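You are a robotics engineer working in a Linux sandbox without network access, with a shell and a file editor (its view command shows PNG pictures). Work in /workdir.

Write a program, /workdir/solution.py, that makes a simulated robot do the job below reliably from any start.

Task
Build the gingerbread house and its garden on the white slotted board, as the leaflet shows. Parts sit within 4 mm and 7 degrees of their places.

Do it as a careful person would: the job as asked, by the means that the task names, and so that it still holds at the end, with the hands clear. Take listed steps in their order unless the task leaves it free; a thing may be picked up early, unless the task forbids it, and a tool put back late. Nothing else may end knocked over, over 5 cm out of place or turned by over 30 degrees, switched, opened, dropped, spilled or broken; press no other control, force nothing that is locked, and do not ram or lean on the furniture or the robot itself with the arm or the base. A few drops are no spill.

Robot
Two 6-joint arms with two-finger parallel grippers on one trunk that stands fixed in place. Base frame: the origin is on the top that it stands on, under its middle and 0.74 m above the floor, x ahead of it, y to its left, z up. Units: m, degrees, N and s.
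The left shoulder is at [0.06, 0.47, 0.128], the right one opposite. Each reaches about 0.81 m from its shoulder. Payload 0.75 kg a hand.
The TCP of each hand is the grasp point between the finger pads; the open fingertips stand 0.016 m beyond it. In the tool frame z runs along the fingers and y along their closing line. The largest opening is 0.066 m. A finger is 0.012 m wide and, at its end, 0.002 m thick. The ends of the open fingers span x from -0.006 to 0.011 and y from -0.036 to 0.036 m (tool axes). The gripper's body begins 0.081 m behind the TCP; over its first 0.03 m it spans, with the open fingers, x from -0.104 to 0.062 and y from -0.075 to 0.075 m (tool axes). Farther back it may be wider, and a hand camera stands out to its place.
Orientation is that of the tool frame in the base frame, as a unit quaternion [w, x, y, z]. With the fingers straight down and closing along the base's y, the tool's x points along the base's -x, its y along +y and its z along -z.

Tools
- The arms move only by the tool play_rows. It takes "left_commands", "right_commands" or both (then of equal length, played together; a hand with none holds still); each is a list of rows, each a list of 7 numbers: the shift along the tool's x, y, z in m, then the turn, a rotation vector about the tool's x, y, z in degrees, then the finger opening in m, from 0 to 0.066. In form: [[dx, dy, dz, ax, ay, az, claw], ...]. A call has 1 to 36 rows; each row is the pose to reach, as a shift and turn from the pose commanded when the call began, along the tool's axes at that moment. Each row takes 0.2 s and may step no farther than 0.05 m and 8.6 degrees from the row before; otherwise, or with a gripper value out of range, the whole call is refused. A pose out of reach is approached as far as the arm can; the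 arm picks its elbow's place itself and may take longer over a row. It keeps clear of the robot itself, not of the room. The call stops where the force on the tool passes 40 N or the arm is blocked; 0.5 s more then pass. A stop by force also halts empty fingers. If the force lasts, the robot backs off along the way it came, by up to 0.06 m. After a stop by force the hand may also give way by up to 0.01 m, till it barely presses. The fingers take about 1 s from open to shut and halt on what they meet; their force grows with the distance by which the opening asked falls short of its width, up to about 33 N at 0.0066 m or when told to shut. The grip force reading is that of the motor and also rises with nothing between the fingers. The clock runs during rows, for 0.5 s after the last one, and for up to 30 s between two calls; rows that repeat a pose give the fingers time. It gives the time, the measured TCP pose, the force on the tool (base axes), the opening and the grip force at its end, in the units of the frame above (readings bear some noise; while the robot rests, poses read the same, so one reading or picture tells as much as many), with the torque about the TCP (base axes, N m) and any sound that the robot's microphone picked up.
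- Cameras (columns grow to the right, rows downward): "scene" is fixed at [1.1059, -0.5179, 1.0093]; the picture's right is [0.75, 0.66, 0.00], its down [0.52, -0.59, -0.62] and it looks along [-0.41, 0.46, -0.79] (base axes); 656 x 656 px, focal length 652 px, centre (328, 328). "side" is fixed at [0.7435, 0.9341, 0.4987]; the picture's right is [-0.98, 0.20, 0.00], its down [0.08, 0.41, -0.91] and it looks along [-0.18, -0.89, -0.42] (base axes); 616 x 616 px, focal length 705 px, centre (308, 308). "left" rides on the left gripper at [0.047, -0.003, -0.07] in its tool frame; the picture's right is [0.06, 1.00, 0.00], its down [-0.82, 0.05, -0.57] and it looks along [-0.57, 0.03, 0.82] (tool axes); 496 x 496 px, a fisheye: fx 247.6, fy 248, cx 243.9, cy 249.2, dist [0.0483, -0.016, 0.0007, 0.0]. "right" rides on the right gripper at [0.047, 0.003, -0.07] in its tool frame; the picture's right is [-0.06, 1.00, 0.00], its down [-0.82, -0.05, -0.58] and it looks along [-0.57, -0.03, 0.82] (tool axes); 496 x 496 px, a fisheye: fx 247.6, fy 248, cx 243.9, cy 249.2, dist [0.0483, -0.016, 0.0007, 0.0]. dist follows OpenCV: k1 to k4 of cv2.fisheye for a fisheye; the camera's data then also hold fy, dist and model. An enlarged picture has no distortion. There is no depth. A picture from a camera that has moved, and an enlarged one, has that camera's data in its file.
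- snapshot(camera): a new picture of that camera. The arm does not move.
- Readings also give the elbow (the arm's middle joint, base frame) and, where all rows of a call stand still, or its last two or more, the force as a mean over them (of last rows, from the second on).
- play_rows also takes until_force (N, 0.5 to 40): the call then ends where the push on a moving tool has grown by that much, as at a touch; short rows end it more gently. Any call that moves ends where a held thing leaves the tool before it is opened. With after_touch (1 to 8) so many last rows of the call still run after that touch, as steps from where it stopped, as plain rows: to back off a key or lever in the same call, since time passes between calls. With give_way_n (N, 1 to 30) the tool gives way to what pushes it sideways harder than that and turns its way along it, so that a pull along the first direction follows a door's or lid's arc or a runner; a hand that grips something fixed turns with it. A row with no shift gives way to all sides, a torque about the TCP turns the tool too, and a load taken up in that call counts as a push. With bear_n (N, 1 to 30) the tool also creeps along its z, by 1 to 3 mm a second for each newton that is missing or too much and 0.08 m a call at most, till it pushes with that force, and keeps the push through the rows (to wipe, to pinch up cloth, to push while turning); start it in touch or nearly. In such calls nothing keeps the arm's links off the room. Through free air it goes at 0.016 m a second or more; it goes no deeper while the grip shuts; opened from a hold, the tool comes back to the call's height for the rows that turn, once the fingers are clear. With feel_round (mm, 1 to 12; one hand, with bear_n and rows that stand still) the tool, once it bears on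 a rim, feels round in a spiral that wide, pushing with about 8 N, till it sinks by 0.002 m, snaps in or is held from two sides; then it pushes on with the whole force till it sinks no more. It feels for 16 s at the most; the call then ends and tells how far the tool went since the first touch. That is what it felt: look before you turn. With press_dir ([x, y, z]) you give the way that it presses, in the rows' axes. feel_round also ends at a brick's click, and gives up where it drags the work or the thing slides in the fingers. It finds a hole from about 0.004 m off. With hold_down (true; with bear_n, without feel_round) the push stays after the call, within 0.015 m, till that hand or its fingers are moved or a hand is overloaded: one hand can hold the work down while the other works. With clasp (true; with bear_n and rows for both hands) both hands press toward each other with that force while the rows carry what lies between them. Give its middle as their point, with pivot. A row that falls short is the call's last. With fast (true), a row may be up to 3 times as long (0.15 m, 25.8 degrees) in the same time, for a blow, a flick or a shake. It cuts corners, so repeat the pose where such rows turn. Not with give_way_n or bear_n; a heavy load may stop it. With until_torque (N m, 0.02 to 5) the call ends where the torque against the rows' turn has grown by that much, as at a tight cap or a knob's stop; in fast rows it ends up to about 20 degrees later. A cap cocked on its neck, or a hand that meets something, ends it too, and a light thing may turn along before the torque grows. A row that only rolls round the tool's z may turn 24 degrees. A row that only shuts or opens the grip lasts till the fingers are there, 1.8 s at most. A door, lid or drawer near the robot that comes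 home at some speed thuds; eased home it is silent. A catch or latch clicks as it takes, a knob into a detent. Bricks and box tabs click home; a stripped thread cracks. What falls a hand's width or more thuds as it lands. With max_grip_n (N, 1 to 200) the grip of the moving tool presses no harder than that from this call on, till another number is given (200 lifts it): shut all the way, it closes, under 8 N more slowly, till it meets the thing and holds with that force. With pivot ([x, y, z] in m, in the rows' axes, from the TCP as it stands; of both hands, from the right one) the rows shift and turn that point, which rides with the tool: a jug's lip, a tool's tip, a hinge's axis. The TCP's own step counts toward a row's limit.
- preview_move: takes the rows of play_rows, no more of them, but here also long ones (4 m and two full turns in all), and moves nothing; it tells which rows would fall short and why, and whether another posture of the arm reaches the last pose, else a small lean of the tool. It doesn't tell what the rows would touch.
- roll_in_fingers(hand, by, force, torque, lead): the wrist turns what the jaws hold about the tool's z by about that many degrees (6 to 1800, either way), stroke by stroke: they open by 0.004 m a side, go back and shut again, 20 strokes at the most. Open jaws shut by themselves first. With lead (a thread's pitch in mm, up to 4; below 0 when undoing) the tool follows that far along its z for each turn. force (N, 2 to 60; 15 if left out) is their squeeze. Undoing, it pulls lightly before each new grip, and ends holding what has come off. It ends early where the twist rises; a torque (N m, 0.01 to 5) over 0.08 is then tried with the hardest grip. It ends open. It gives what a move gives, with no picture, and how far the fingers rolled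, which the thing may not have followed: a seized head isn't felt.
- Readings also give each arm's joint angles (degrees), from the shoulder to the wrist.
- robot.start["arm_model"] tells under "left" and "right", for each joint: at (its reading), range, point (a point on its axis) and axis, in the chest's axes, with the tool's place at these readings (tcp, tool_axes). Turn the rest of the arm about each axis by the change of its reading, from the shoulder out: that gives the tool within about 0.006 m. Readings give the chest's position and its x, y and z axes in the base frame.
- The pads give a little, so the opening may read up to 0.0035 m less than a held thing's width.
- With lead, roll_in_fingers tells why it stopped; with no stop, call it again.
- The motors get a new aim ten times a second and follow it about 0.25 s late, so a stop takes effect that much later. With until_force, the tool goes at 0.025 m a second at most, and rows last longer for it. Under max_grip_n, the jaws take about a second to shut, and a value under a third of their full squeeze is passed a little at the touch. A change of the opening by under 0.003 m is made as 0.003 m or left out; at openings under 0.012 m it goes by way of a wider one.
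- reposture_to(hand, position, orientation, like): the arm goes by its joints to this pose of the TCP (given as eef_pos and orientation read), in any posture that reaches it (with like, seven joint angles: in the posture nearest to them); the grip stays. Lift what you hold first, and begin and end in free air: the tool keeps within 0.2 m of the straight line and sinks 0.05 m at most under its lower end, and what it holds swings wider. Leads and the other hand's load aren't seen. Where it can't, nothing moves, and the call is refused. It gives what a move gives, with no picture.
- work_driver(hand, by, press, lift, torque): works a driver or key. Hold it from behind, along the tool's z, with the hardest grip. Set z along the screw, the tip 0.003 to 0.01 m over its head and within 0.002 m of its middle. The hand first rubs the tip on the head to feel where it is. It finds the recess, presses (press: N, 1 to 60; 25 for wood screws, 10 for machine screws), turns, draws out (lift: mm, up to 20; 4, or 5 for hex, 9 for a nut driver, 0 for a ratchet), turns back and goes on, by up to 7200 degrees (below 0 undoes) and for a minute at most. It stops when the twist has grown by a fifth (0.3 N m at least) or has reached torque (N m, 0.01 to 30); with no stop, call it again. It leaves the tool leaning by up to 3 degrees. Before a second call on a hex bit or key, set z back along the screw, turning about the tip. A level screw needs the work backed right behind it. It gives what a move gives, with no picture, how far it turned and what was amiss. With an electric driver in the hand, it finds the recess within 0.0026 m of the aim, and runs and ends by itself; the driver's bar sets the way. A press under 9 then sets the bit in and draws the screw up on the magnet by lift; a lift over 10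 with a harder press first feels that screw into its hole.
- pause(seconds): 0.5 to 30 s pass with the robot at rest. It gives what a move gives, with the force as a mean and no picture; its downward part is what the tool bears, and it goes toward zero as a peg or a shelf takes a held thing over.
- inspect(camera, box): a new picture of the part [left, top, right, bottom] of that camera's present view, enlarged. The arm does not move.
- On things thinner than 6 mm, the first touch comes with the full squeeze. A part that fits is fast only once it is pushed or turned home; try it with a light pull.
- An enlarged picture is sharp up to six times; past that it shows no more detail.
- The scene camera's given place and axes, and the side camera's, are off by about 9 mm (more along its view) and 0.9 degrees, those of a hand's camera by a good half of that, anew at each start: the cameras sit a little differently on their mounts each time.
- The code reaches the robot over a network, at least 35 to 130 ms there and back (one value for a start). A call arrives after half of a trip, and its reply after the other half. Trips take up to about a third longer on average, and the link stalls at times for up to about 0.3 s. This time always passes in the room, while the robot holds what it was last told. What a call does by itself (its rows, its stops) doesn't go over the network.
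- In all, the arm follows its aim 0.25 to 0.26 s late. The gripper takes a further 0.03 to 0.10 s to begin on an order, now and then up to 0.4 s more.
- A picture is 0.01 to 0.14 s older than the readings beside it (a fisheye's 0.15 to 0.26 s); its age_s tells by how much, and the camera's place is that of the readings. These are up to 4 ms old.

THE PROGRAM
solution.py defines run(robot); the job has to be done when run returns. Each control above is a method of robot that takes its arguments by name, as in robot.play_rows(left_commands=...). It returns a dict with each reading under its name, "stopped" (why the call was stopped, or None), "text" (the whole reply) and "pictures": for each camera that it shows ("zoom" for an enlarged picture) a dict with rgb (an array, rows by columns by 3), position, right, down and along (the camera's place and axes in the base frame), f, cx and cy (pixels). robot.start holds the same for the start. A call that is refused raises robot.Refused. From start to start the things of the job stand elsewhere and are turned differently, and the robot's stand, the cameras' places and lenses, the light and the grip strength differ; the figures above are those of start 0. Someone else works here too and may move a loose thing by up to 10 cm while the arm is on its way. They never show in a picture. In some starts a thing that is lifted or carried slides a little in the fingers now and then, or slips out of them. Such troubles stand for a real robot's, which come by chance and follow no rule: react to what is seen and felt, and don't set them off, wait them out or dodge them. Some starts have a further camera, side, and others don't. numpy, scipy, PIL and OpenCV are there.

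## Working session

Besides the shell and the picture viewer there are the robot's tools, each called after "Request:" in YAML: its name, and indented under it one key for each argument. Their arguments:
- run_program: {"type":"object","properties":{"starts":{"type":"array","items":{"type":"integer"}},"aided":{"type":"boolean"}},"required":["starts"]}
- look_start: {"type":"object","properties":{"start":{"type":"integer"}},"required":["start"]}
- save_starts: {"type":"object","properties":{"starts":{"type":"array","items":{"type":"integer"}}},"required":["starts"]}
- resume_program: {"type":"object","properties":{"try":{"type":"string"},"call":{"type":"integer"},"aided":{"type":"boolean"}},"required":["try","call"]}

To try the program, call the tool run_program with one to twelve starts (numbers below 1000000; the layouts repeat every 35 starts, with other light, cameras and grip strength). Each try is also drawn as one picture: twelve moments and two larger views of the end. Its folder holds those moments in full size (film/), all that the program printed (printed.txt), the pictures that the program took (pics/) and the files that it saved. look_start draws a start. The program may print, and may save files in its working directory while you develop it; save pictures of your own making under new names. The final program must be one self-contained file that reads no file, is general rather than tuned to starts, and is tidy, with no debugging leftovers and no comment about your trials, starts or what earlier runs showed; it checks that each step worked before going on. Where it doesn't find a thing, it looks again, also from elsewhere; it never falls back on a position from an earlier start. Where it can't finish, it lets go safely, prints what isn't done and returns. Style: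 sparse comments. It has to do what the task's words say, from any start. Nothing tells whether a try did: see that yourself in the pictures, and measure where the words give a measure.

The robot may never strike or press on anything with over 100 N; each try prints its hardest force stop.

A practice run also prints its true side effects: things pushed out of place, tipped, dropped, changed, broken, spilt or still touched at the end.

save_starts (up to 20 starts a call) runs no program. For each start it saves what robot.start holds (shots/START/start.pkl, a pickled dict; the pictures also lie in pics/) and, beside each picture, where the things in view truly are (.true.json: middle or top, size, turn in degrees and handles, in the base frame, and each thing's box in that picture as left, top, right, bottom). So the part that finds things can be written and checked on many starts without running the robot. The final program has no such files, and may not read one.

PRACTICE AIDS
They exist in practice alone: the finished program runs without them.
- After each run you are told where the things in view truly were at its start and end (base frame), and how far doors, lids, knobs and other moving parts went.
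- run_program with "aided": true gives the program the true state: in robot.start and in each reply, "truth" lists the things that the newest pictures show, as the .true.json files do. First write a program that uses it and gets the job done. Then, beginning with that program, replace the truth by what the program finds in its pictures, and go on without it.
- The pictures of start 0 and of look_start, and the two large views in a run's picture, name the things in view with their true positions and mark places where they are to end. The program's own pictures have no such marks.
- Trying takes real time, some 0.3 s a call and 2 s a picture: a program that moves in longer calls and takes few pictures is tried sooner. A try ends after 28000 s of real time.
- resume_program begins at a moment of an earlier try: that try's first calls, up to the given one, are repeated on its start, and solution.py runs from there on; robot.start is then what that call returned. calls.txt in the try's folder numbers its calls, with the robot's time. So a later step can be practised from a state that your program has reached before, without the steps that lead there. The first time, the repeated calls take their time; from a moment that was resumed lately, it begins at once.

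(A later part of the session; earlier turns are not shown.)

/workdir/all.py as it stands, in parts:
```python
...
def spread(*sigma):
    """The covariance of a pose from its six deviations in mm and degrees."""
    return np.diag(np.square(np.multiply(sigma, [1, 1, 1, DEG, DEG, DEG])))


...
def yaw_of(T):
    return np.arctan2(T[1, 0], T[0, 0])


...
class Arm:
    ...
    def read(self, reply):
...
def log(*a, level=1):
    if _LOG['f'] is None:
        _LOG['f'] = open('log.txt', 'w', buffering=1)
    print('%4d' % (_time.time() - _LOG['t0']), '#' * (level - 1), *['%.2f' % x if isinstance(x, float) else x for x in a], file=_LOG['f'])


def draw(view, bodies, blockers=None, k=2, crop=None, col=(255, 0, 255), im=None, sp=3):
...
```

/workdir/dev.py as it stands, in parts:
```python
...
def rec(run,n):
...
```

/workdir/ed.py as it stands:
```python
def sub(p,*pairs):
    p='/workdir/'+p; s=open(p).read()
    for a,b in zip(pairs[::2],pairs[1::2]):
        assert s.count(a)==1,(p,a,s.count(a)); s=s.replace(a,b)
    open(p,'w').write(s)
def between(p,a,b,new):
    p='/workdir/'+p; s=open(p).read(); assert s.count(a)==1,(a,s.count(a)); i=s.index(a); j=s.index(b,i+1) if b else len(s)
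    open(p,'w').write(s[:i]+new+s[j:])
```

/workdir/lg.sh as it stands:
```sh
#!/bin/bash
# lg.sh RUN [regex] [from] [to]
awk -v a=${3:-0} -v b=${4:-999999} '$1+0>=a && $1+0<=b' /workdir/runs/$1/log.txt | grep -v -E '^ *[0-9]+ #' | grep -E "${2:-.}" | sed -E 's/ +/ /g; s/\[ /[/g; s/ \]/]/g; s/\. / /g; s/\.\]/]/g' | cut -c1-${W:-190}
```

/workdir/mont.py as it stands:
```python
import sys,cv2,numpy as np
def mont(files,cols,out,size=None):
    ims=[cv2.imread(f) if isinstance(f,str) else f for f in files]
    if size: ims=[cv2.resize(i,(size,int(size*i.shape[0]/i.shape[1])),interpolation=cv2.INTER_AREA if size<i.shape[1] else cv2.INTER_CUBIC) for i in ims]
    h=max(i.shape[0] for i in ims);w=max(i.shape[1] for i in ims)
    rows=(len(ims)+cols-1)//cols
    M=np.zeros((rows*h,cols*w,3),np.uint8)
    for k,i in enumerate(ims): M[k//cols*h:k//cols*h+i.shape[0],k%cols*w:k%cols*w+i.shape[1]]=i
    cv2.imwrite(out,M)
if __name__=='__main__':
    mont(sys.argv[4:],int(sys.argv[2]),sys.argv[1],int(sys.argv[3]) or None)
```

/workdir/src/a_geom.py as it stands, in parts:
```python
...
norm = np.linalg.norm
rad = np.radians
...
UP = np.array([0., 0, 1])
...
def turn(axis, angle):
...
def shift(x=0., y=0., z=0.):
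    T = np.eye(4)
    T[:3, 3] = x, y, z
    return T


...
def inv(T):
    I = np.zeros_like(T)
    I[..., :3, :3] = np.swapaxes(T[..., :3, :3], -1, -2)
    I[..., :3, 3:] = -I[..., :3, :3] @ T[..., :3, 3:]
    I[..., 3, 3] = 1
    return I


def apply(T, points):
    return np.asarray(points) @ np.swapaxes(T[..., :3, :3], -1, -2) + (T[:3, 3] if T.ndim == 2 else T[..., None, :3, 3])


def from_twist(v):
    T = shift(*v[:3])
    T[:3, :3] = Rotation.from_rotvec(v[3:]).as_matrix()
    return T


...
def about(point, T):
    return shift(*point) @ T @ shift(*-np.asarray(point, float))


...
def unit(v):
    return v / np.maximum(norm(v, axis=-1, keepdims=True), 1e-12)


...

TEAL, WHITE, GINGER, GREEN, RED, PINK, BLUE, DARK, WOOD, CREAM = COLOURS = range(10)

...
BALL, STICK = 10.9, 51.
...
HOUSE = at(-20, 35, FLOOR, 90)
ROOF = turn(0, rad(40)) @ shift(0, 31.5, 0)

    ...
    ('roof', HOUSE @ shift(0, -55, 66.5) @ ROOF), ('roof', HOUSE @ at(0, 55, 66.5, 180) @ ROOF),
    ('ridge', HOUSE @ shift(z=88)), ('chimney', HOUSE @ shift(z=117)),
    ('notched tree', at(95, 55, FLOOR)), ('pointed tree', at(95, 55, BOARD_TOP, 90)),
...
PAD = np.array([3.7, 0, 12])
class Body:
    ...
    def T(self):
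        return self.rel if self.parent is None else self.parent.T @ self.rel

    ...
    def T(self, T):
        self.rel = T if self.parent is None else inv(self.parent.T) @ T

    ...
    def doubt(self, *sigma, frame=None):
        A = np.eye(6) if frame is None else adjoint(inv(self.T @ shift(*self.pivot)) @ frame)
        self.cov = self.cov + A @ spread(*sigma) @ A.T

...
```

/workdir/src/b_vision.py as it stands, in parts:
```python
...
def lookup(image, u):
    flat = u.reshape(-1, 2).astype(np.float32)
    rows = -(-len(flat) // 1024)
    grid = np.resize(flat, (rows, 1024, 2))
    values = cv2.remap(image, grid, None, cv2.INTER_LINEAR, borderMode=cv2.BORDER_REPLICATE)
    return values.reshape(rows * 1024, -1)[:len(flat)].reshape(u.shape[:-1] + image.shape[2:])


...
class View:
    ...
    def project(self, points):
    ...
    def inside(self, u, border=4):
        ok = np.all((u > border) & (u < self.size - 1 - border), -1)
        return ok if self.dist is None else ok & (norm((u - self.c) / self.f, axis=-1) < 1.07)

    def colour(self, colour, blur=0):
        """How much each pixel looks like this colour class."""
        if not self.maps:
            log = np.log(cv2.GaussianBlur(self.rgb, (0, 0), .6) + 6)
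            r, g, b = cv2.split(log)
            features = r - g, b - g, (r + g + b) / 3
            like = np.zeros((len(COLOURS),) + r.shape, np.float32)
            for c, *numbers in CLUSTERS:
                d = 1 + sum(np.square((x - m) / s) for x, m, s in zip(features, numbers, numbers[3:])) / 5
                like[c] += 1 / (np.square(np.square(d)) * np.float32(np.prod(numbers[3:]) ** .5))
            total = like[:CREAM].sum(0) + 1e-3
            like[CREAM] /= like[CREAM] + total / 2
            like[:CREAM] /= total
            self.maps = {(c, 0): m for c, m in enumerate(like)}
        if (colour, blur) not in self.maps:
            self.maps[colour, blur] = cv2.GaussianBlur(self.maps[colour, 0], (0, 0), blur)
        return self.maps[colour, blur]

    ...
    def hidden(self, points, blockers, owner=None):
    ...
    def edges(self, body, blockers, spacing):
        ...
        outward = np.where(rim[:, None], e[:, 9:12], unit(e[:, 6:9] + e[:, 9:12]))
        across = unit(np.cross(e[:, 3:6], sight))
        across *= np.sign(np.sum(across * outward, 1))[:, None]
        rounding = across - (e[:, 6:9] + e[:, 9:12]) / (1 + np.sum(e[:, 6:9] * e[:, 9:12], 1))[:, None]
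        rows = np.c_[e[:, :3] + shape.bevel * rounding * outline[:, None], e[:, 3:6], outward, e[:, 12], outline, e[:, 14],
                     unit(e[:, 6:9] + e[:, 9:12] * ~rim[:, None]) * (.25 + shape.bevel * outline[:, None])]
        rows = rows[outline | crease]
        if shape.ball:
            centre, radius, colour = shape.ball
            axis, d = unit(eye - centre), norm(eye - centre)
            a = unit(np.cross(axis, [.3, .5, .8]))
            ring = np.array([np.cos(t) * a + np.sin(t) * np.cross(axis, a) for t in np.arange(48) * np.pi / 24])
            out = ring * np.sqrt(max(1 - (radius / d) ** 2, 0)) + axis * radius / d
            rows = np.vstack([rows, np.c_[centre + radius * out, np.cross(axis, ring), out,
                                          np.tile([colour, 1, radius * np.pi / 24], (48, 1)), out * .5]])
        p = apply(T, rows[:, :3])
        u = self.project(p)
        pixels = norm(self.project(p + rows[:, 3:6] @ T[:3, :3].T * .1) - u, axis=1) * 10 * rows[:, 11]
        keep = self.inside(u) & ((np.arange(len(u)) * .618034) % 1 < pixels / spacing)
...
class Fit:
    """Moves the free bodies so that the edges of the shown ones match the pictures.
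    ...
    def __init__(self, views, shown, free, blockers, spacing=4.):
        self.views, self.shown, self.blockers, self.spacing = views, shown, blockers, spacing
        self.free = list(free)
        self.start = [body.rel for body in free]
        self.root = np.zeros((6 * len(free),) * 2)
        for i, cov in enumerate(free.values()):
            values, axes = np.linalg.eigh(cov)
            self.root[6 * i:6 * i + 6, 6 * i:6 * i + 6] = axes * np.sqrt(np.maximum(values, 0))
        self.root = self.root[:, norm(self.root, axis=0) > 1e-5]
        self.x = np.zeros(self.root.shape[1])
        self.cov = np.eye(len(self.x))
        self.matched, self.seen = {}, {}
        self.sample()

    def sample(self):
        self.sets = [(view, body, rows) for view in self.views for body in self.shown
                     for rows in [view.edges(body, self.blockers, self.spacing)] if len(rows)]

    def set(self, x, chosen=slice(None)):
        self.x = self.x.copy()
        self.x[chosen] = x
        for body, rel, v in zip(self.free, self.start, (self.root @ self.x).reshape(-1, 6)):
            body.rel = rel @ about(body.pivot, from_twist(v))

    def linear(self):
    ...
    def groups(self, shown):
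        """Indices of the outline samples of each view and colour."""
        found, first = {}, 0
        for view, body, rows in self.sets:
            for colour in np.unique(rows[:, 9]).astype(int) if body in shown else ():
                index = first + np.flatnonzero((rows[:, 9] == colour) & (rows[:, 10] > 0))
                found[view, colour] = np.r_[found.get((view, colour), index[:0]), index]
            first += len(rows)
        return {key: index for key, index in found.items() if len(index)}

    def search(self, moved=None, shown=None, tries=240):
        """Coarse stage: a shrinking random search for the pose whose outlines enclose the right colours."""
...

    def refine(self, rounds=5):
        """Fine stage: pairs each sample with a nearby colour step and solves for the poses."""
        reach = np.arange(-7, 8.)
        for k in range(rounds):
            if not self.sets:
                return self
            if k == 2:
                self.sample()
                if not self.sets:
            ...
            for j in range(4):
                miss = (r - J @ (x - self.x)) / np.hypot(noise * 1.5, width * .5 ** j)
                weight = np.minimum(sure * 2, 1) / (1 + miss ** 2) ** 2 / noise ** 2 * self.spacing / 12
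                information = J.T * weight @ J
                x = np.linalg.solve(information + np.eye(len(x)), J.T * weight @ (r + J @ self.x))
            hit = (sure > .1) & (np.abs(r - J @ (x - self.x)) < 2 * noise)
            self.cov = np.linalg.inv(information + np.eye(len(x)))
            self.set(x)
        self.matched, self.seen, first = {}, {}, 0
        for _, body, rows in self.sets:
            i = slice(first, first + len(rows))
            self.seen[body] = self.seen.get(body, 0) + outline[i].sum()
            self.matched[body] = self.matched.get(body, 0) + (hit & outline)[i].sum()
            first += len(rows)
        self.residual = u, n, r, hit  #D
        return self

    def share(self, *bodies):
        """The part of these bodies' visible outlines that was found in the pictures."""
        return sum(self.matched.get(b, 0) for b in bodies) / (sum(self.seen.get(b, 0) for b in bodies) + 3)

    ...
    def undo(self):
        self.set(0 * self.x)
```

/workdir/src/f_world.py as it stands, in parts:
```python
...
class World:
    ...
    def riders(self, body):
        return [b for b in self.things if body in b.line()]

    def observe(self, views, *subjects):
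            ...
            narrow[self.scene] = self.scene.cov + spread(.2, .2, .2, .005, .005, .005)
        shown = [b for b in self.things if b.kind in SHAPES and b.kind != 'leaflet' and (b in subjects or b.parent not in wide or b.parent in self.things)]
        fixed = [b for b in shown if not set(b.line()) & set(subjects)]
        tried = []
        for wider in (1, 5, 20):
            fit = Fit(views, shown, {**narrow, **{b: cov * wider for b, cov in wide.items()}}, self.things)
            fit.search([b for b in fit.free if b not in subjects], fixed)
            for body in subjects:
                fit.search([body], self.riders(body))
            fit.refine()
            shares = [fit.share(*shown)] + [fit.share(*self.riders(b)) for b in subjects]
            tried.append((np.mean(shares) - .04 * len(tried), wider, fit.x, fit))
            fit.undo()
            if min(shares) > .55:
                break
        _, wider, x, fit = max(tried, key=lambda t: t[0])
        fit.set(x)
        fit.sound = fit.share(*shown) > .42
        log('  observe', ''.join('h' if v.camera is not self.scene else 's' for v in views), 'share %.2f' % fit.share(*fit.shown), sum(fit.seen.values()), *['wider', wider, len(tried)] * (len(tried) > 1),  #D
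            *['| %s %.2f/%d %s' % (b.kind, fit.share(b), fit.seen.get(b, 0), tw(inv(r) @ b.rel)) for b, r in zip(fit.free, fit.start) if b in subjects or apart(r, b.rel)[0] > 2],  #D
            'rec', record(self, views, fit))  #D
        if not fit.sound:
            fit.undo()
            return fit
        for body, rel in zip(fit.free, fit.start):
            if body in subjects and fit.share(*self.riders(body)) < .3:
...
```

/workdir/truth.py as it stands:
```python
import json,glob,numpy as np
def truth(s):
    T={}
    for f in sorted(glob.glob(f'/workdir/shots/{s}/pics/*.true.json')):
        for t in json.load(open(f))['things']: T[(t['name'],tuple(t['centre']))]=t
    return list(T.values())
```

View /workdir/v/a.png

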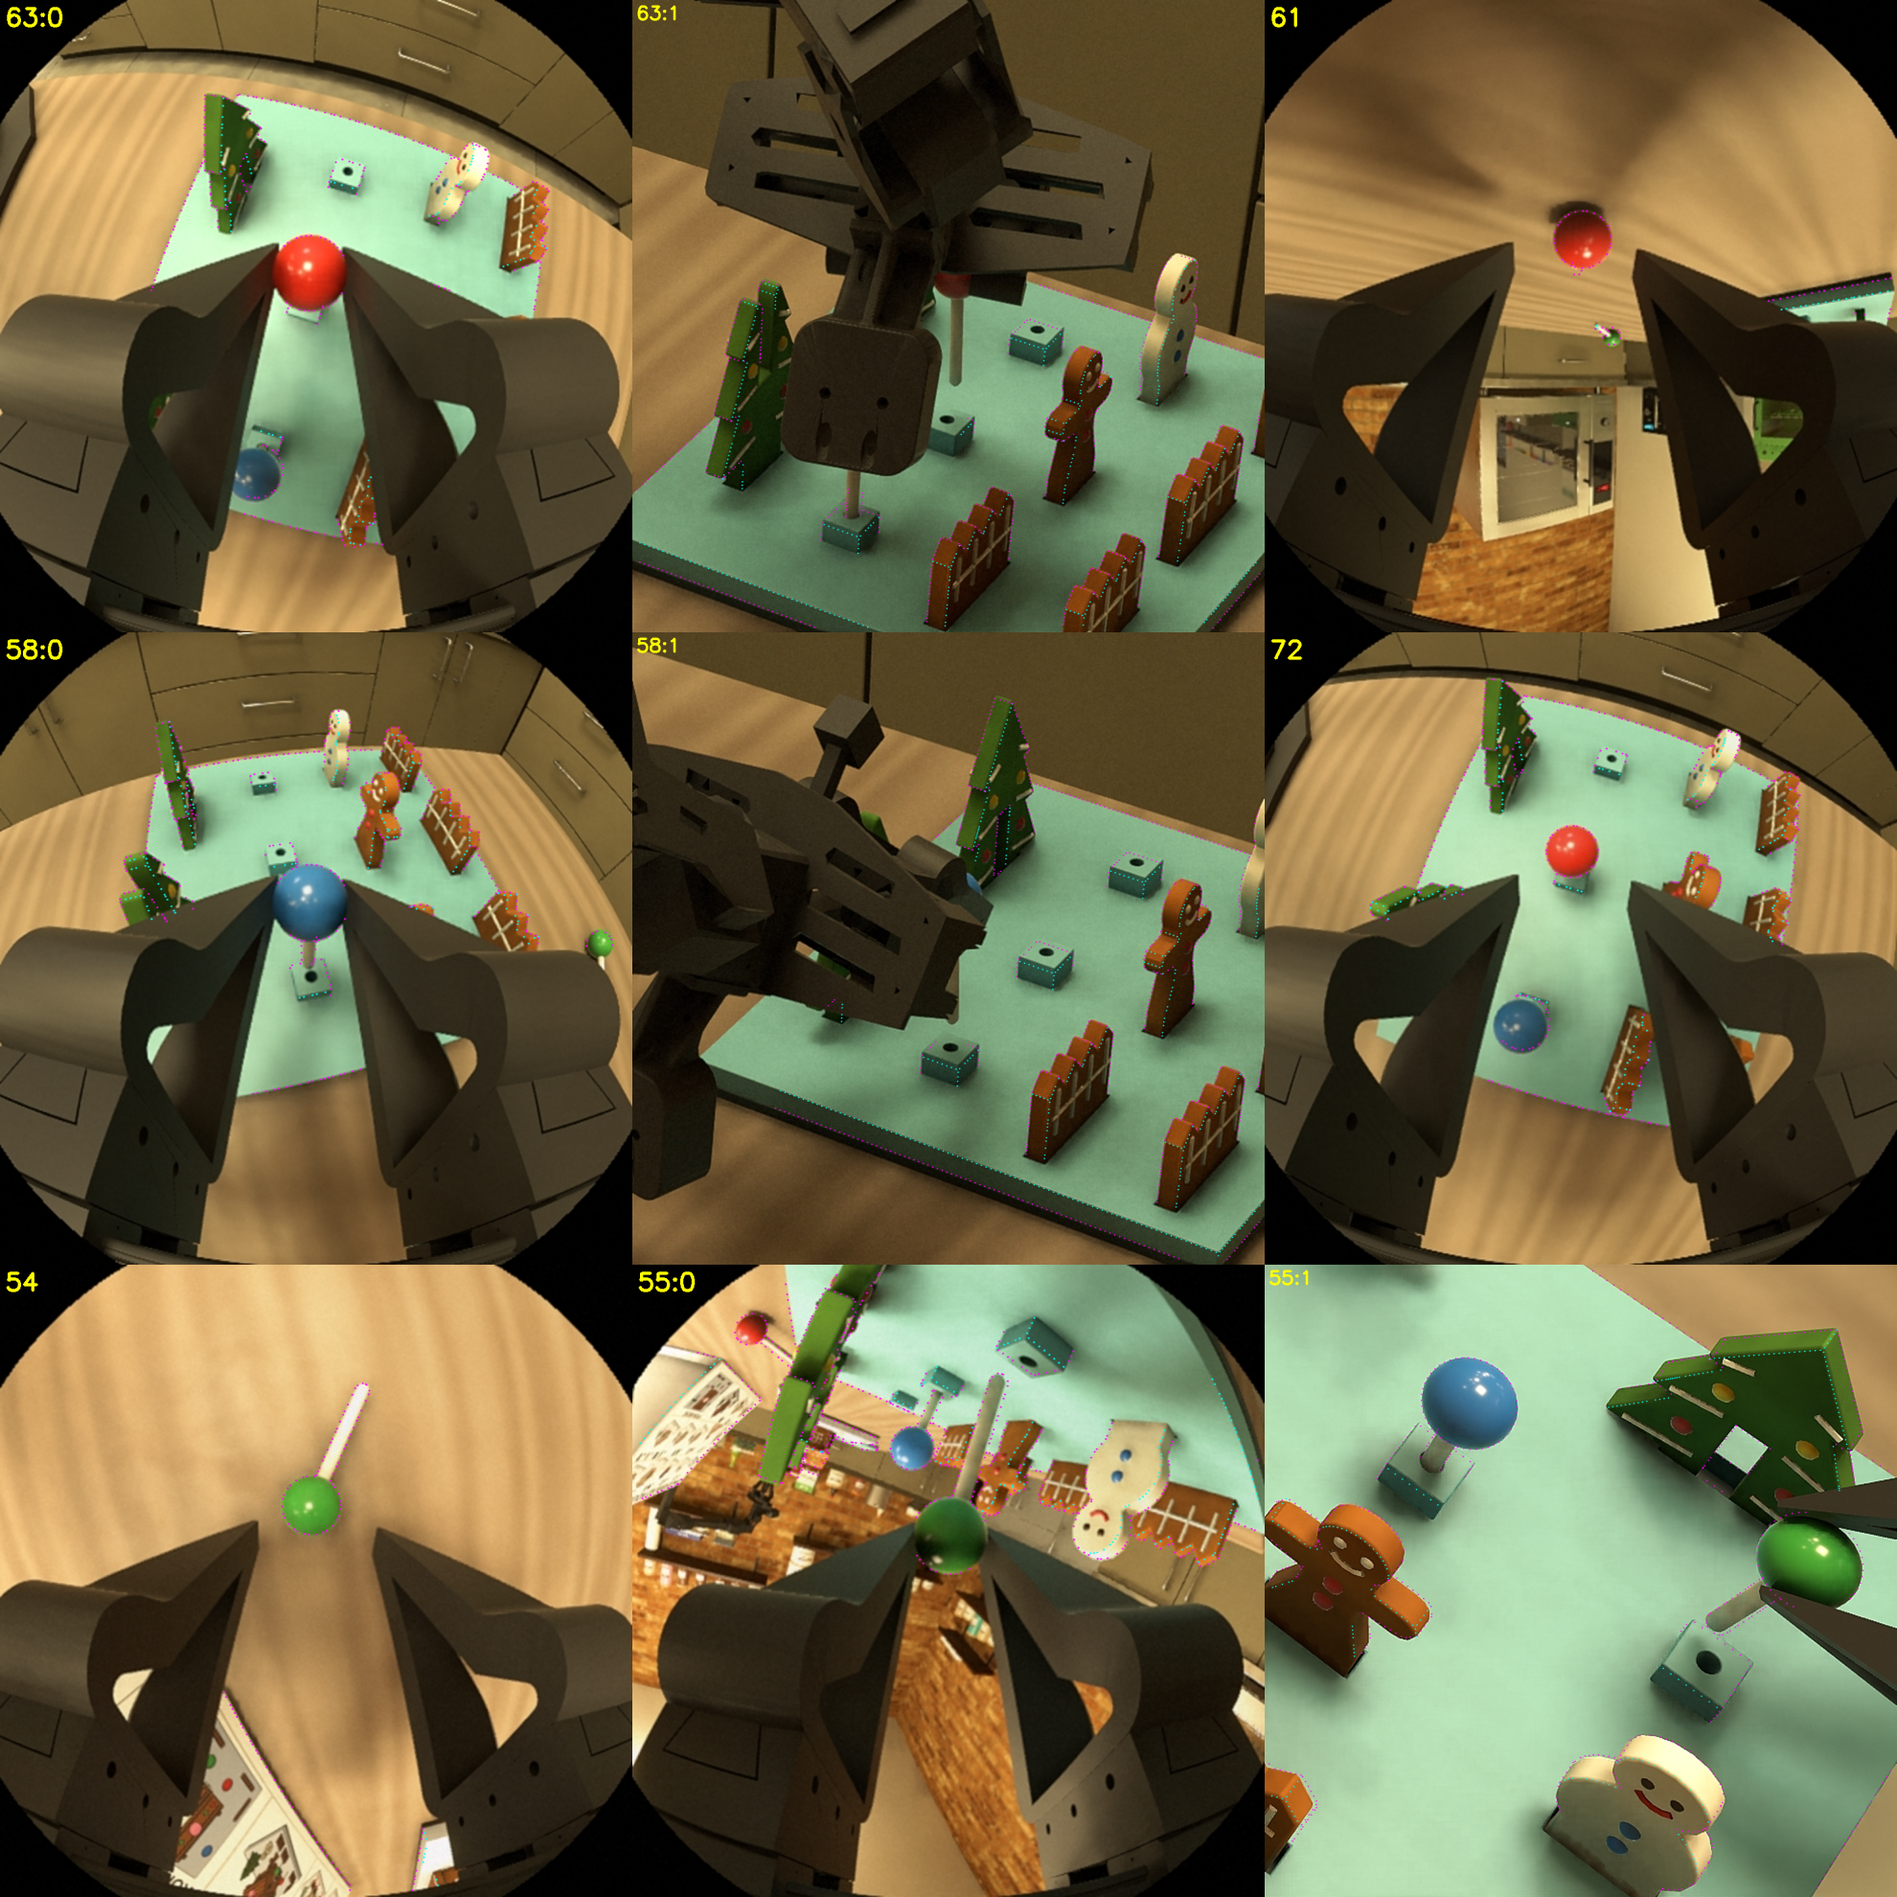

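```bash
cd /workdir && for s in 2 5 11 12; do echo start $s; grep -h 'route' runs/016_start$s/log.txt | awk '$1<2400 && $NF<0 {printf "%s:%s%s ", $1,$(NF-1),$NF}'; echo; done; for s in 2 5 11 12; do ./lg.sh 016_start$s 'laid|RESULT roof|observe hs.*roof' | sed 's/observe.*| roof/obs/'; grep -B3 laid runs/016_start$s/log.txt | grep above; done | cut -c1-120
```

```text
start 2
522:[3]-5.32 564:[1]-1.67 582:[3]-2.16 625:[6]-3.23 645:[6]-3.40 2035:[5]-0.98 
start 5
665:[6]-4.91 708:[1]-0.80 766:[8]-1.54 779:[6]-3.64 818:[0]-1.90 
start 11
523:[3]-5.18 580:[1]-1.18 618:[5]-2.84 639:[2]-1.42 
start 12
157:[4]-1.65 705:[3]-4.93 789:[2]-3.83 803:[8]-3.47 848:[0]-0.34 889:[2]-0.36 
 765 obs 0.72/390 [-0.8 -2.1 -0.5 0.5 -0.3 1.9] rec 46
 770 laid [-3 0.6 -0.1 -0.1 0.3 -0.4] [-5.9, -7.2, 1.6]
 777 RESULT roof [-5.2 1.1 -0.1 -0.2 -0 0.1] 0.91
 806 obs 0.74/271 [-3.2 -0.3 -0.1 9 -0.8 1.1] rec 49
 816 laid [2.1 1.5 0.9 0.5 -0.4 -0.2] [3.5, 0.7, 9.7]
 824 RESULT roof [2.4 1.7 -0.5 -1.3 0.5 -0.6] 0.81
 768    above [-1.3  3.   4.9  0.4 -0.1 -0.1] 1.00
 812    above [ 0.2  2.4  2.1  0.1  0.1 -0.1] 1.00
 261 obs 0.56/296 [2.4 -0.3 -3.4 2.6 -0.9 -1.2] rec 17
 847 obs 0.65/388 [-6 -4.1 0.3 1.1 0 -0.3] rec 53
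 854 laid [-0.9 0.7 -0.1 0 0 -0.2] [-4.6, -7.8, 2.6]
 860 RESULT roof [-0.8 0.6 -1 -0.1 -0.2 -0.2] 0.76
 890 obs 0.64/214 [1 0.6 1.5 1 1.6 -0.1] rec 56
 898 laid [1.8 2.2 1 0.6 -0.1 0.1] [-1.1, -1.4, 7.1]
 906 RESULT roof [0.1 1.7 -0.4 1.1 0.6 0.1] 0.76
 852    above [ 0.2  3.5  2.7  0.2 -0.1  0.3] 1.00
 894    above [-0.7  2.6  2.9  0.1  0.2  0. ] 1.00
 728 obs 0.63/312 [3 2.1 -0.4 -2.2 0.6 1.5] rec 43
 735 laid [0.6 0.3 -1.5 0 0 -0] [-5.1, -7.6, -0.4]
 743 RESULT roof [2.2 -0.8 -1.2 2 -0.3 -0.1] 0.88
 776 obs 0.75/375 [1.5 -0.7 0.2 -0.6 -0.6 1.1] rec 46
 782 laid [-1 -2.2 -0.5 -0.4 -0 0.3] [0.2, 0.4, 6.2]
 789 RESULT roof [0.2 -1.5 -1.1 1.3 0.5 0.2] 0.86
 732    above [-0.6 -3.2  3.3 -0.1  0.   0.1] -1.00
 779    above [ 0.4 -3.2  3.7  0.  -0.1 -0.1] -1.00
 874 obs 0.71/397 [1 -0.4 1.2 -2.7 0.6 0.6] rec 57
 881 laid [-0.6 0.6 0.1 -0.3 0.7 -0.1] [-6.8, -9.2, 1.6]
 888 RESULT roof [-1.7 1.5 -1 2.6 0.5 0.1] 0.83
 920 obs 0.62/306 [0.4 0.6 1.6 1 1.1 0.2] rec 60
 929 laid [2 1.5 0.8 0.7 -0.4 0.1] [0.1, -0.4, 8.1]
 938 RESULT roof [0.5 1.5 -0.6 0.6 -0.3 0.1] 0.89
 877    above [1.1 3.7 2.6 0.  0.3 0.2] 1.00
 924    above [-1.   2.3  3.2 -0.   0.   0.2] 1.00
```

```bash
cd /workdir && python - <<'E'
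from ed import *
sub('src/a_geom.py','DARK, WOOD, CREAM = COLOURS = range(10)','DARK, WOOD, CREAM, ANY = COLOURS = range(11)',
 "HOUSE @ shift(z=88)), ('chimney', HOUSE @ shift(z=117))","HOUSE @ shift(z=86)), ('chimney', HOUSE @ shift(z=115))",
 "ROOF = turn(0, rad(40)) @ shift(0, 31.5, 0)","ROOF = turn(0, rad(40)) @ shift(0, 32, 0)")
sub('src/b_vision.py','''            like[:CREAM] /= total
''','''            like[:CREAM] /= total
            like[ANY] = 1
''','''            centre, radius, colour = shape.ball
''','''            centre, radius, colour = shape.ball
            rows[:, 9] = ANY
''','''    def refine(self''','''    def aim(self, part, cone):
        """Turns a lollipop about its ball until its stick lies on a bar, which may be lighter or darker than its ground."""
        a, b = np.meshgrid(*[np.arange(-cone, cone, .018)] * 2)
        turns = about((0, 0, STICK), turn(0, a.ravel()) @ turn(1, b.ravel()))
        poses, ball = part.T @ turns, apply(part.T, (0, 0, STICK))
        axis = apply(poses, np.outer(np.linspace(2.75, STICK - BALL, 14), UP))
        score = -2 * (a * a + b * b).ravel() / cone ** 2
        for view in self.views:
            eye = view.camera.T[:3, 3]
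            sight = unit(axis - eye)
            side = unit(np.cross(sight, poses[:, None, :3, 2]))
            onward = np.cross(sight[:, :1], side[:, :1])

            def step(points, way):
                u = view.project(points[:, :, None] + way[:, :, None] * [[1.7], [3.8]])
                change = norm(np.diff(lookup(view.tone, u), axis=2)[:, :, 0], axis=-1)
                return change / (change + 12)

            seen = view.inside(view.project(axis)) & (norm(np.cross(sight, ball - eye), axis=-1) > BALL + 1)
            seen[seen] = ~view.hidden(axis[seen], [body for body in self.blockers if body is not part])
            bar = np.minimum(step(axis, side), step(axis, -side)) - .3
            bar[:, :1] += 3 * (step(axis[:, :1], onward) - .4)
            score += np.sum(bar * seen, 1)
        log('   aim', score.max(), np.degrees([a.ravel()[score.argmax()], b.ravel()[score.argmax()]]), level=2)  #D
        i = self.free.index(part)
        self.turned[i] = self.turned[i] @ turns[score.argmax()]
        self.set(self.x)
        self.sample()

    def refine(self''','''        self.start = [body.rel for body in free]
''','''        self.start, self.turned = [body.rel for body in free], [np.eye(4) for _ in free]
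''','''        for body, rel, v in zip(self.free, self.start, (self.root @ self.x).reshape(-1, 6)):
            body.rel = rel @ about(body.pivot, from_twist(v))
''','''        for body, rel, v, turned in zip(self.free, self.start, (self.root @ self.x).reshape(-1, 6), self.turned):
            body.rel = rel @ about(body.pivot, from_twist(v)) @ turned
''','''        self.set(0 * self.x)
''','''        for body, rel in zip(self.free, self.start):
            body.rel = rel
''')
sub('src/f_world.py','''                fit.search([body], self.riders(body))
''','''                fit.search([body], self.riders(body))
                if body.shape.ball:
                    fit.aim(body, .25 * wider ** .3)
''','''            tried.append((np.mean(shares) - .04 * len(tried), wider, fit.x, fit))''','''            tried.append((np.mean(shares) - .06 * len(tried), wider, fit))''','''        _, wider, x, fit = max(tried, key=lambda t: t[0])
        fit.set(x)
''','''        _, wider, fit = max(tried, key=lambda t: t[0])
        fit.set(fit.x)
''')
E
cat > t19.py <<'E'
# stick test: t19.py run:rec ...
from dev import *
ims=[]
for a in sys.argv[1:]:
    run,n=a.split(':'); V,B,A,d=rec(run,int(n))
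    tool=d['arms']['left'][0]; part=min([b for b in B if b.shape.ball],key=lambda b:norm(apply(b.T,(0,0,STICK))-apply(tool,PAD)))
    res=[]; T0=part.T
    for k,(x,y) in enumerate([(0,0),(6,0),(-4,5),(0,-7)]):
        part.T=T0@about((0,0,STICK),turn(0,rad(x))@turn(1,rad(y))); part.cov=np.zeros((6,6)); part.doubt(1,1,1,4,4,0,frame=part.T@shift(z=STICK))
        t=time.time(); fit=Fit(V,[part],{part:part.cov},B).search(); fit.aim(part,.25); fit.refine()
        print(a,'%.2f'%fit.share(part),fit.seen.get(part),apply(inv(T0),part.T[:3,3]),'%.1fs'%(time.time()-t))
    for v in V:
        u=v.project(part.centre).astype(int); r=60 if v.dist is not None else 130; u=np.clip(u,r,v.size-r)
        ims.append(draw(v,[part],B,k=6 if v.dist is not None else 3,crop=(*(u-r),*(u+r)),sp=9))
mont(ims,6,'v/a.png',330)
E
python t19.py 016_start2:92 016_start2:93 016_start2:94 016_start2:116 016_start2:117 016_start2:119 016_start2:58 016_start2:59 016_start11:55 | grep -v aim
```

```text
016_start2:92 0.69 103 [-6.1  -2.9   1.39] 0.3s
016_start2:92 0.69 103 [-6.12 -2.91  1.41] 0.2s
016_start2:92 0.70 105 [-6.13 -2.99  1.51] 0.2s
016_start2:92 0.71 104 [-6.12 -2.97  1.49] 0.2s
016_start2:93 0.80 103 [-6.9  -3.19  0.64] 0.3s
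016_start2:93 0.77 103 [-6.89 -3.19  0.65] 0.2s
016_start2:93 0.79 103 [-6.89 -3.17  0.62] 0.2s
016_start2:93 0.78 103 [-6.87 -3.14  0.58] 0.1s
016_start2:94 0.66 104 [-6.53 -2.89  0.51] 0.2s
016_start2:94 0.66 104 [-6.53 -2.88  0.51] 0.1s
016_start2:94 0.66 104 [-6.53 -2.89  0.51] 0.1s
016_start2:94 0.65 104 [-6.52 -2.88  0.51] 0.1s
016_start2:116 0.82 131 [2.05 6.79 0.51] 0.3s
016_start2:116 0.80 130 [2.1  6.77 0.58] 0.1s
016_start2:116 0.82 130 [2.07 6.79 0.51] 0.1s
016_start2:116 0.81 130 [2.06 6.79 0.52] 0.1s
016_start2:117 0.61 113 [7.27 5.31 0.68] 0.2s
016_start2:117 0.62 114 [7.28 5.29 0.71] 0.1s
016_start2:117 0.73 101 [-12.15   0.67   1.42] 0.1s
016_start2:117 0.59 116 [6.64 6.11 0.73] 0.1s
016_start2:119 0.48 102 [-3.69  3.04  0.27] 0.2s
016_start2:119 0.45 99 [-3.75  2.77  0.26] 0.1s
016_start2:119 0.66 86 [ -1.93 -17.01   2.86] 0.1s
016_start2:119 0.47 102 [-3.69  3.06  0.26] 0.1s
016_start2:58 0.81 49 [-3.08 -1.16  0.36] 0.2s
016_start2:58 0.80 48 [-3.08 -1.16  0.35] 0.1s
016_start2:58 0.81 49 [-3.08 -1.2   0.34] 0.1s
016_start2:58 0.78 48 [-3.08 -1.16  0.35] 0.1s
016_start2:59 0.76 55 [-0.19  0.08 -0.01] 0.3s
016_start2:59 0.77 54 [-0.22  0.08 -0.02] 0.1s
016_start2:59 0.67 58 [-5.25  0.4   0.25] 0.2s
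016_start2:59 0.76 55 [-0.2   0.08 -0.01] 0.1s
016_start11:55 0.68 156 [ 0.18 -0.88  0.12] 0.3s
016_start11:55 0.69 156 [ 0.18 -0.89  0.13] 0.1s
016_start11:55 0.68 156 [ 0.18 -0.88  0.12] 0.1s
016_start11:55 0.69 156 [ 0.2  -0.87  0.12] 0.1s
```

View /workdir/v/a.png

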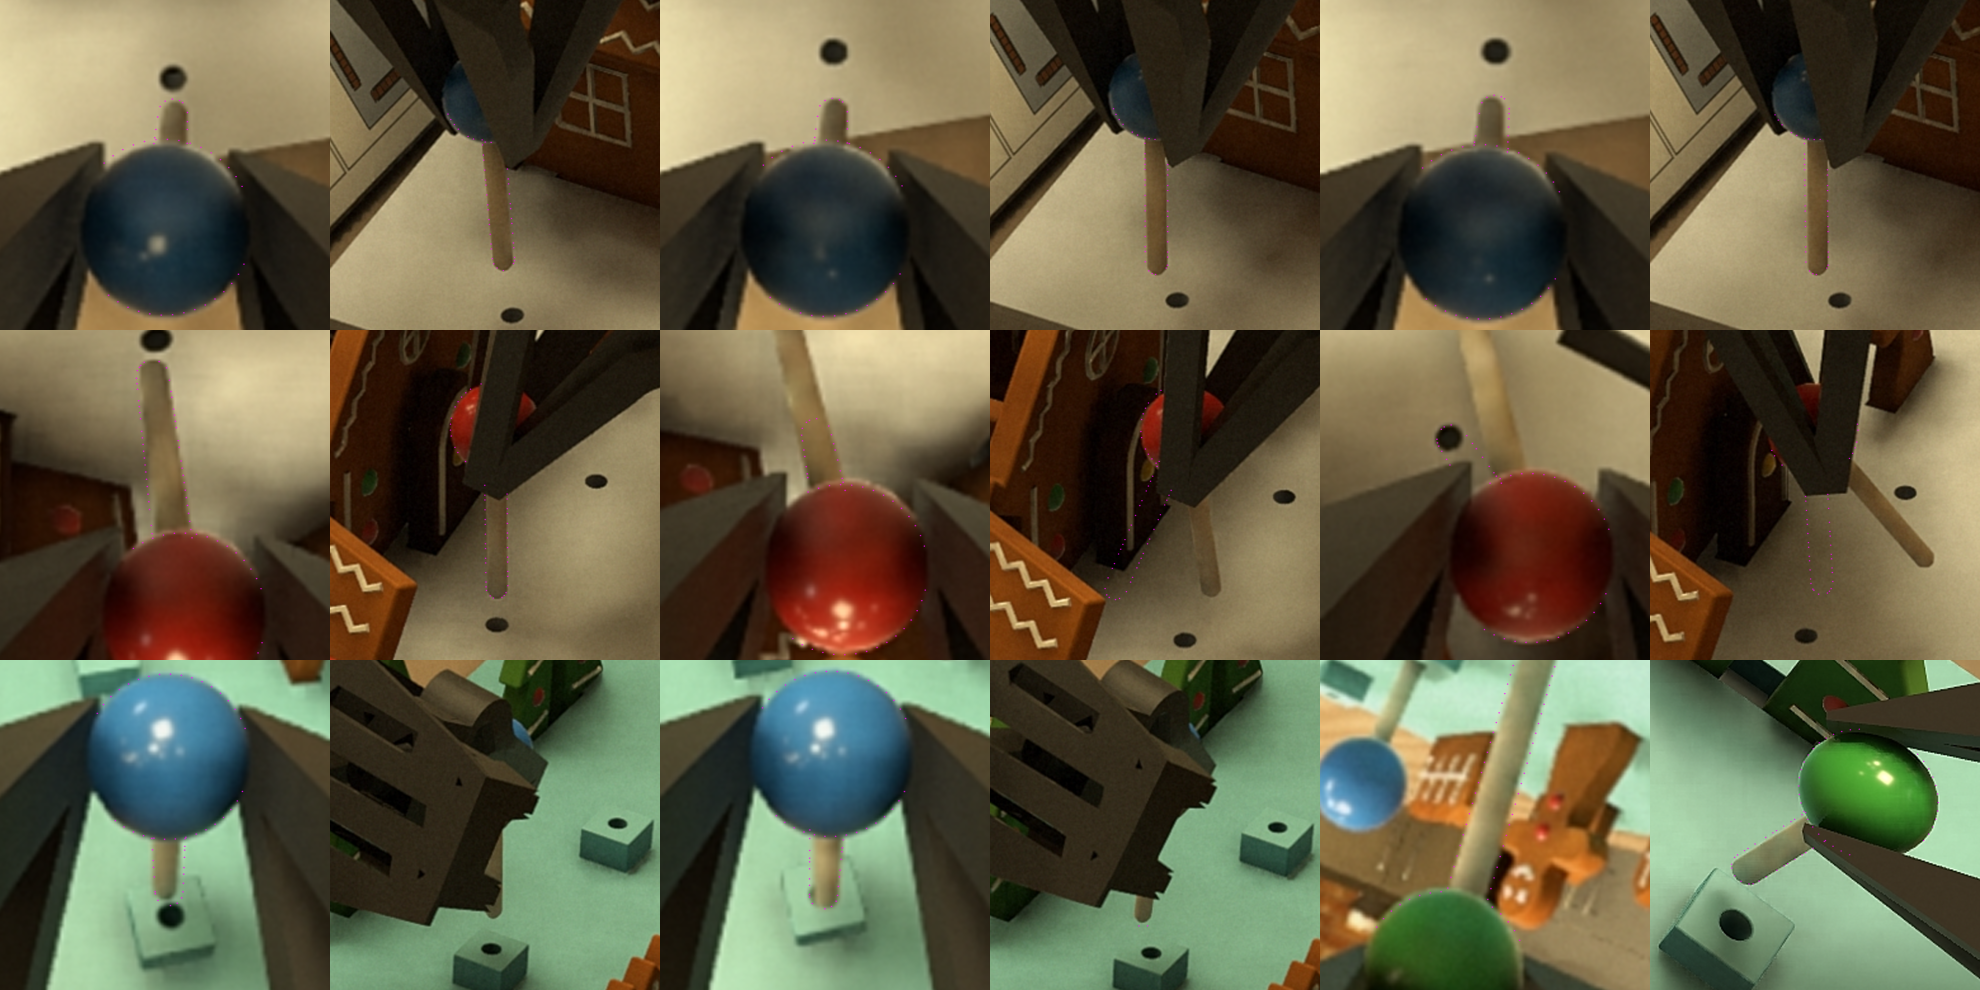

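```bash
cd /workdir && python - <<'E'
from ed import *
sub('src/b_vision.py','''np.arange(-cone, cone, .018)''','''np.arange(-.5, .5, .018)''','''.ravel() / cone ** 2''','''.ravel() / spread ** 2''','def aim(self, part, cone)','def aim(self, part, spread)')
sub('src/b_vision.py','.ravel() / spread ** 2','.ravel() / doubt ** 2','def aim(self, part, spread)','def aim(self, part, doubt)')
sub('src/b_vision.py','''        self.matched, self.seen, first = {}, {}, 0
''','''        self.matched, self.seen, self.support, first = {}, {}, {}, 0
''','''            first += len(rows)
        self.residual''','''            self.support[body] = self.support.get(body, 0) + np.sum((hit * np.minimum(sure * 3, 1))[i] - .3)
            first += len(rows)
        self.residual''','self.matched, self.seen = {}, {}','self.matched, self.seen, self.support = {}, {}, {}')
E
python t19.py 016_start2:92 016_start2:116 016_start2:117 016_start2:119 016_start2:58 016_start2:59 | awk '/aim/{printf "%s ",$4} !/aim/{print $1,$2,$4,$5,$6,$7}' | awk 'NR%2'
cat > t20.py <<'E'
from dev import *
import re
ims=[]
for run in sys.argv[1:]:
    L=open(glob.glob('runs/%s*/log.txt'%run)[0]).read().splitlines()
    recs=[int(l.split()[-1]) for l in L if re.search(r'seek \[\] rec|\| chimney',l)][:6]
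    for n in recs:
        V,B,A,d=rec(run,n); C=[b for b in B if b.kind=='chimney']
        if not C: continue
        part=C[0]; T0=part.T; out=[]
        if not any(v.inside(v.project(part.centre)) for v in V): continue
        for a in (0,90):
            part.T=T0@turn(2,rad(a))
            fit=Fit(V,[part],{part:spread(1,1,1,2,2,2)},B,spacing=1.5).refine()
            out.append('%.2f %.0f'%(fit.share(part),fit.support.get(part,0)))
        print(run,n,len(V),'yaw %.0f'%np.degrees(yaw_of(T0)),out)
        part.T=T0
        for v in V:
            u=v.project(part.centre).astype(int); r=int(norm(v.project(part.centre+v.camera.T[:3,0]*28)-u)); u=np.clip(u,r,v.size-r)
            if len(ims)<30: ims.append(draw(v,[part],B,k=max(2,140//r),crop=(*(u-r),*(u+r)),sp=9)); cv2.putText(ims[-1],'%s:%d'%(run[9:],n),(4,20),0,.6,(0,255,255),2)
mont(ims,8,'v/a.png',247)
E
python t20.py 016_start5 016_start12 016_start11 016_start2
```

```text
7.65 016_start2:92 0.69 [-6.14 -3. 1.52] 0.6s
8.31 016_start2:92 0.69 [-6.11 -2.91 1.41] 0.4s
10.63 016_start2:116 0.81 [2.05 6.79 0.51] 0.7s
9.97 016_start2:116 0.81 [2.06 6.78 0.51] 0.5s
6.09 016_start2:117 0.62 [7.27 5.32 0.67] 0.6s
5.69 016_start2:117 0.73 [-12.17 0.67 1.41] 0.4s
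2.10 016_start2:119 0.47 [-3.69 3.04 0.27] 0.4s
2.35 016_start2:119 0.69 [ -1.97 -16.65 2.74]
5.65 016_start2:58 0.81 [-3.07 -1.16 0.36] 0.4s
5.64 016_start2:58 0.81 [-3.09 -1.16 0.34] 0.3s
5.61 016_start2:59 0.76 [-0.2 0.08 -0.01] 0.4s
5.66 016_start2:59 0.68 [-5.24 0.39 0.25] 0.3s
016_start5 8 3 yaw -61 ['0.52 100', '0.51 97']
016_start5 13 3 yaw -61 ['0.64 5', '0.57 4']
016_start5 61 1 yaw -55 ['0.79 51', '0.88 59']
016_start5 62 2 yaw 179 ['0.62 70', '0.74 91']
016_start5 63 2 yaw 179 ['0.65 80', '0.75 100']
016_start5 64 2 yaw 179 ['0.66 83', '0.74 100']
016_start12 8 3 yaw 9 ['0.58 95', '0.60 102']
016_start12 28 3 yaw 9 ['0.00 0', '0.00 0']
016_start12 65 1 yaw 6 ['0.82 54', '0.90 62']
016_start12 66 2 yaw 176 ['0.55 59', '0.65 79']
016_start12 67 2 yaw 175 ['0.58 65', '0.68 85']
016_start11 8 3 yaw -63 ['0.63 124', '0.56 101']
016_start11 18 3 yaw -62 ['0.73 33', '0.82 32']
016_start11 51 1 yaw -60 ['0.88 62', '0.83 54']
016_start11 52 2 yaw 178 ['0.59 88', '0.46 55']
016_start11 53 1 yaw 176 ['0.95 67', '0.94 61']
016_start2 8 3 yaw -132 ['0.67 116', '0.61 98']
016_start2 21 3 yaw -128 ['0.69 154', '0.63 114']
016_start2 26 3 yaw -131 ['0.66 136', '0.63 109']
016_start2 54 1 yaw -129 ['0.91 66', '0.91 61']
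016_start2 55 2 yaw -177 ['0.67 97', '0.67 86']
```

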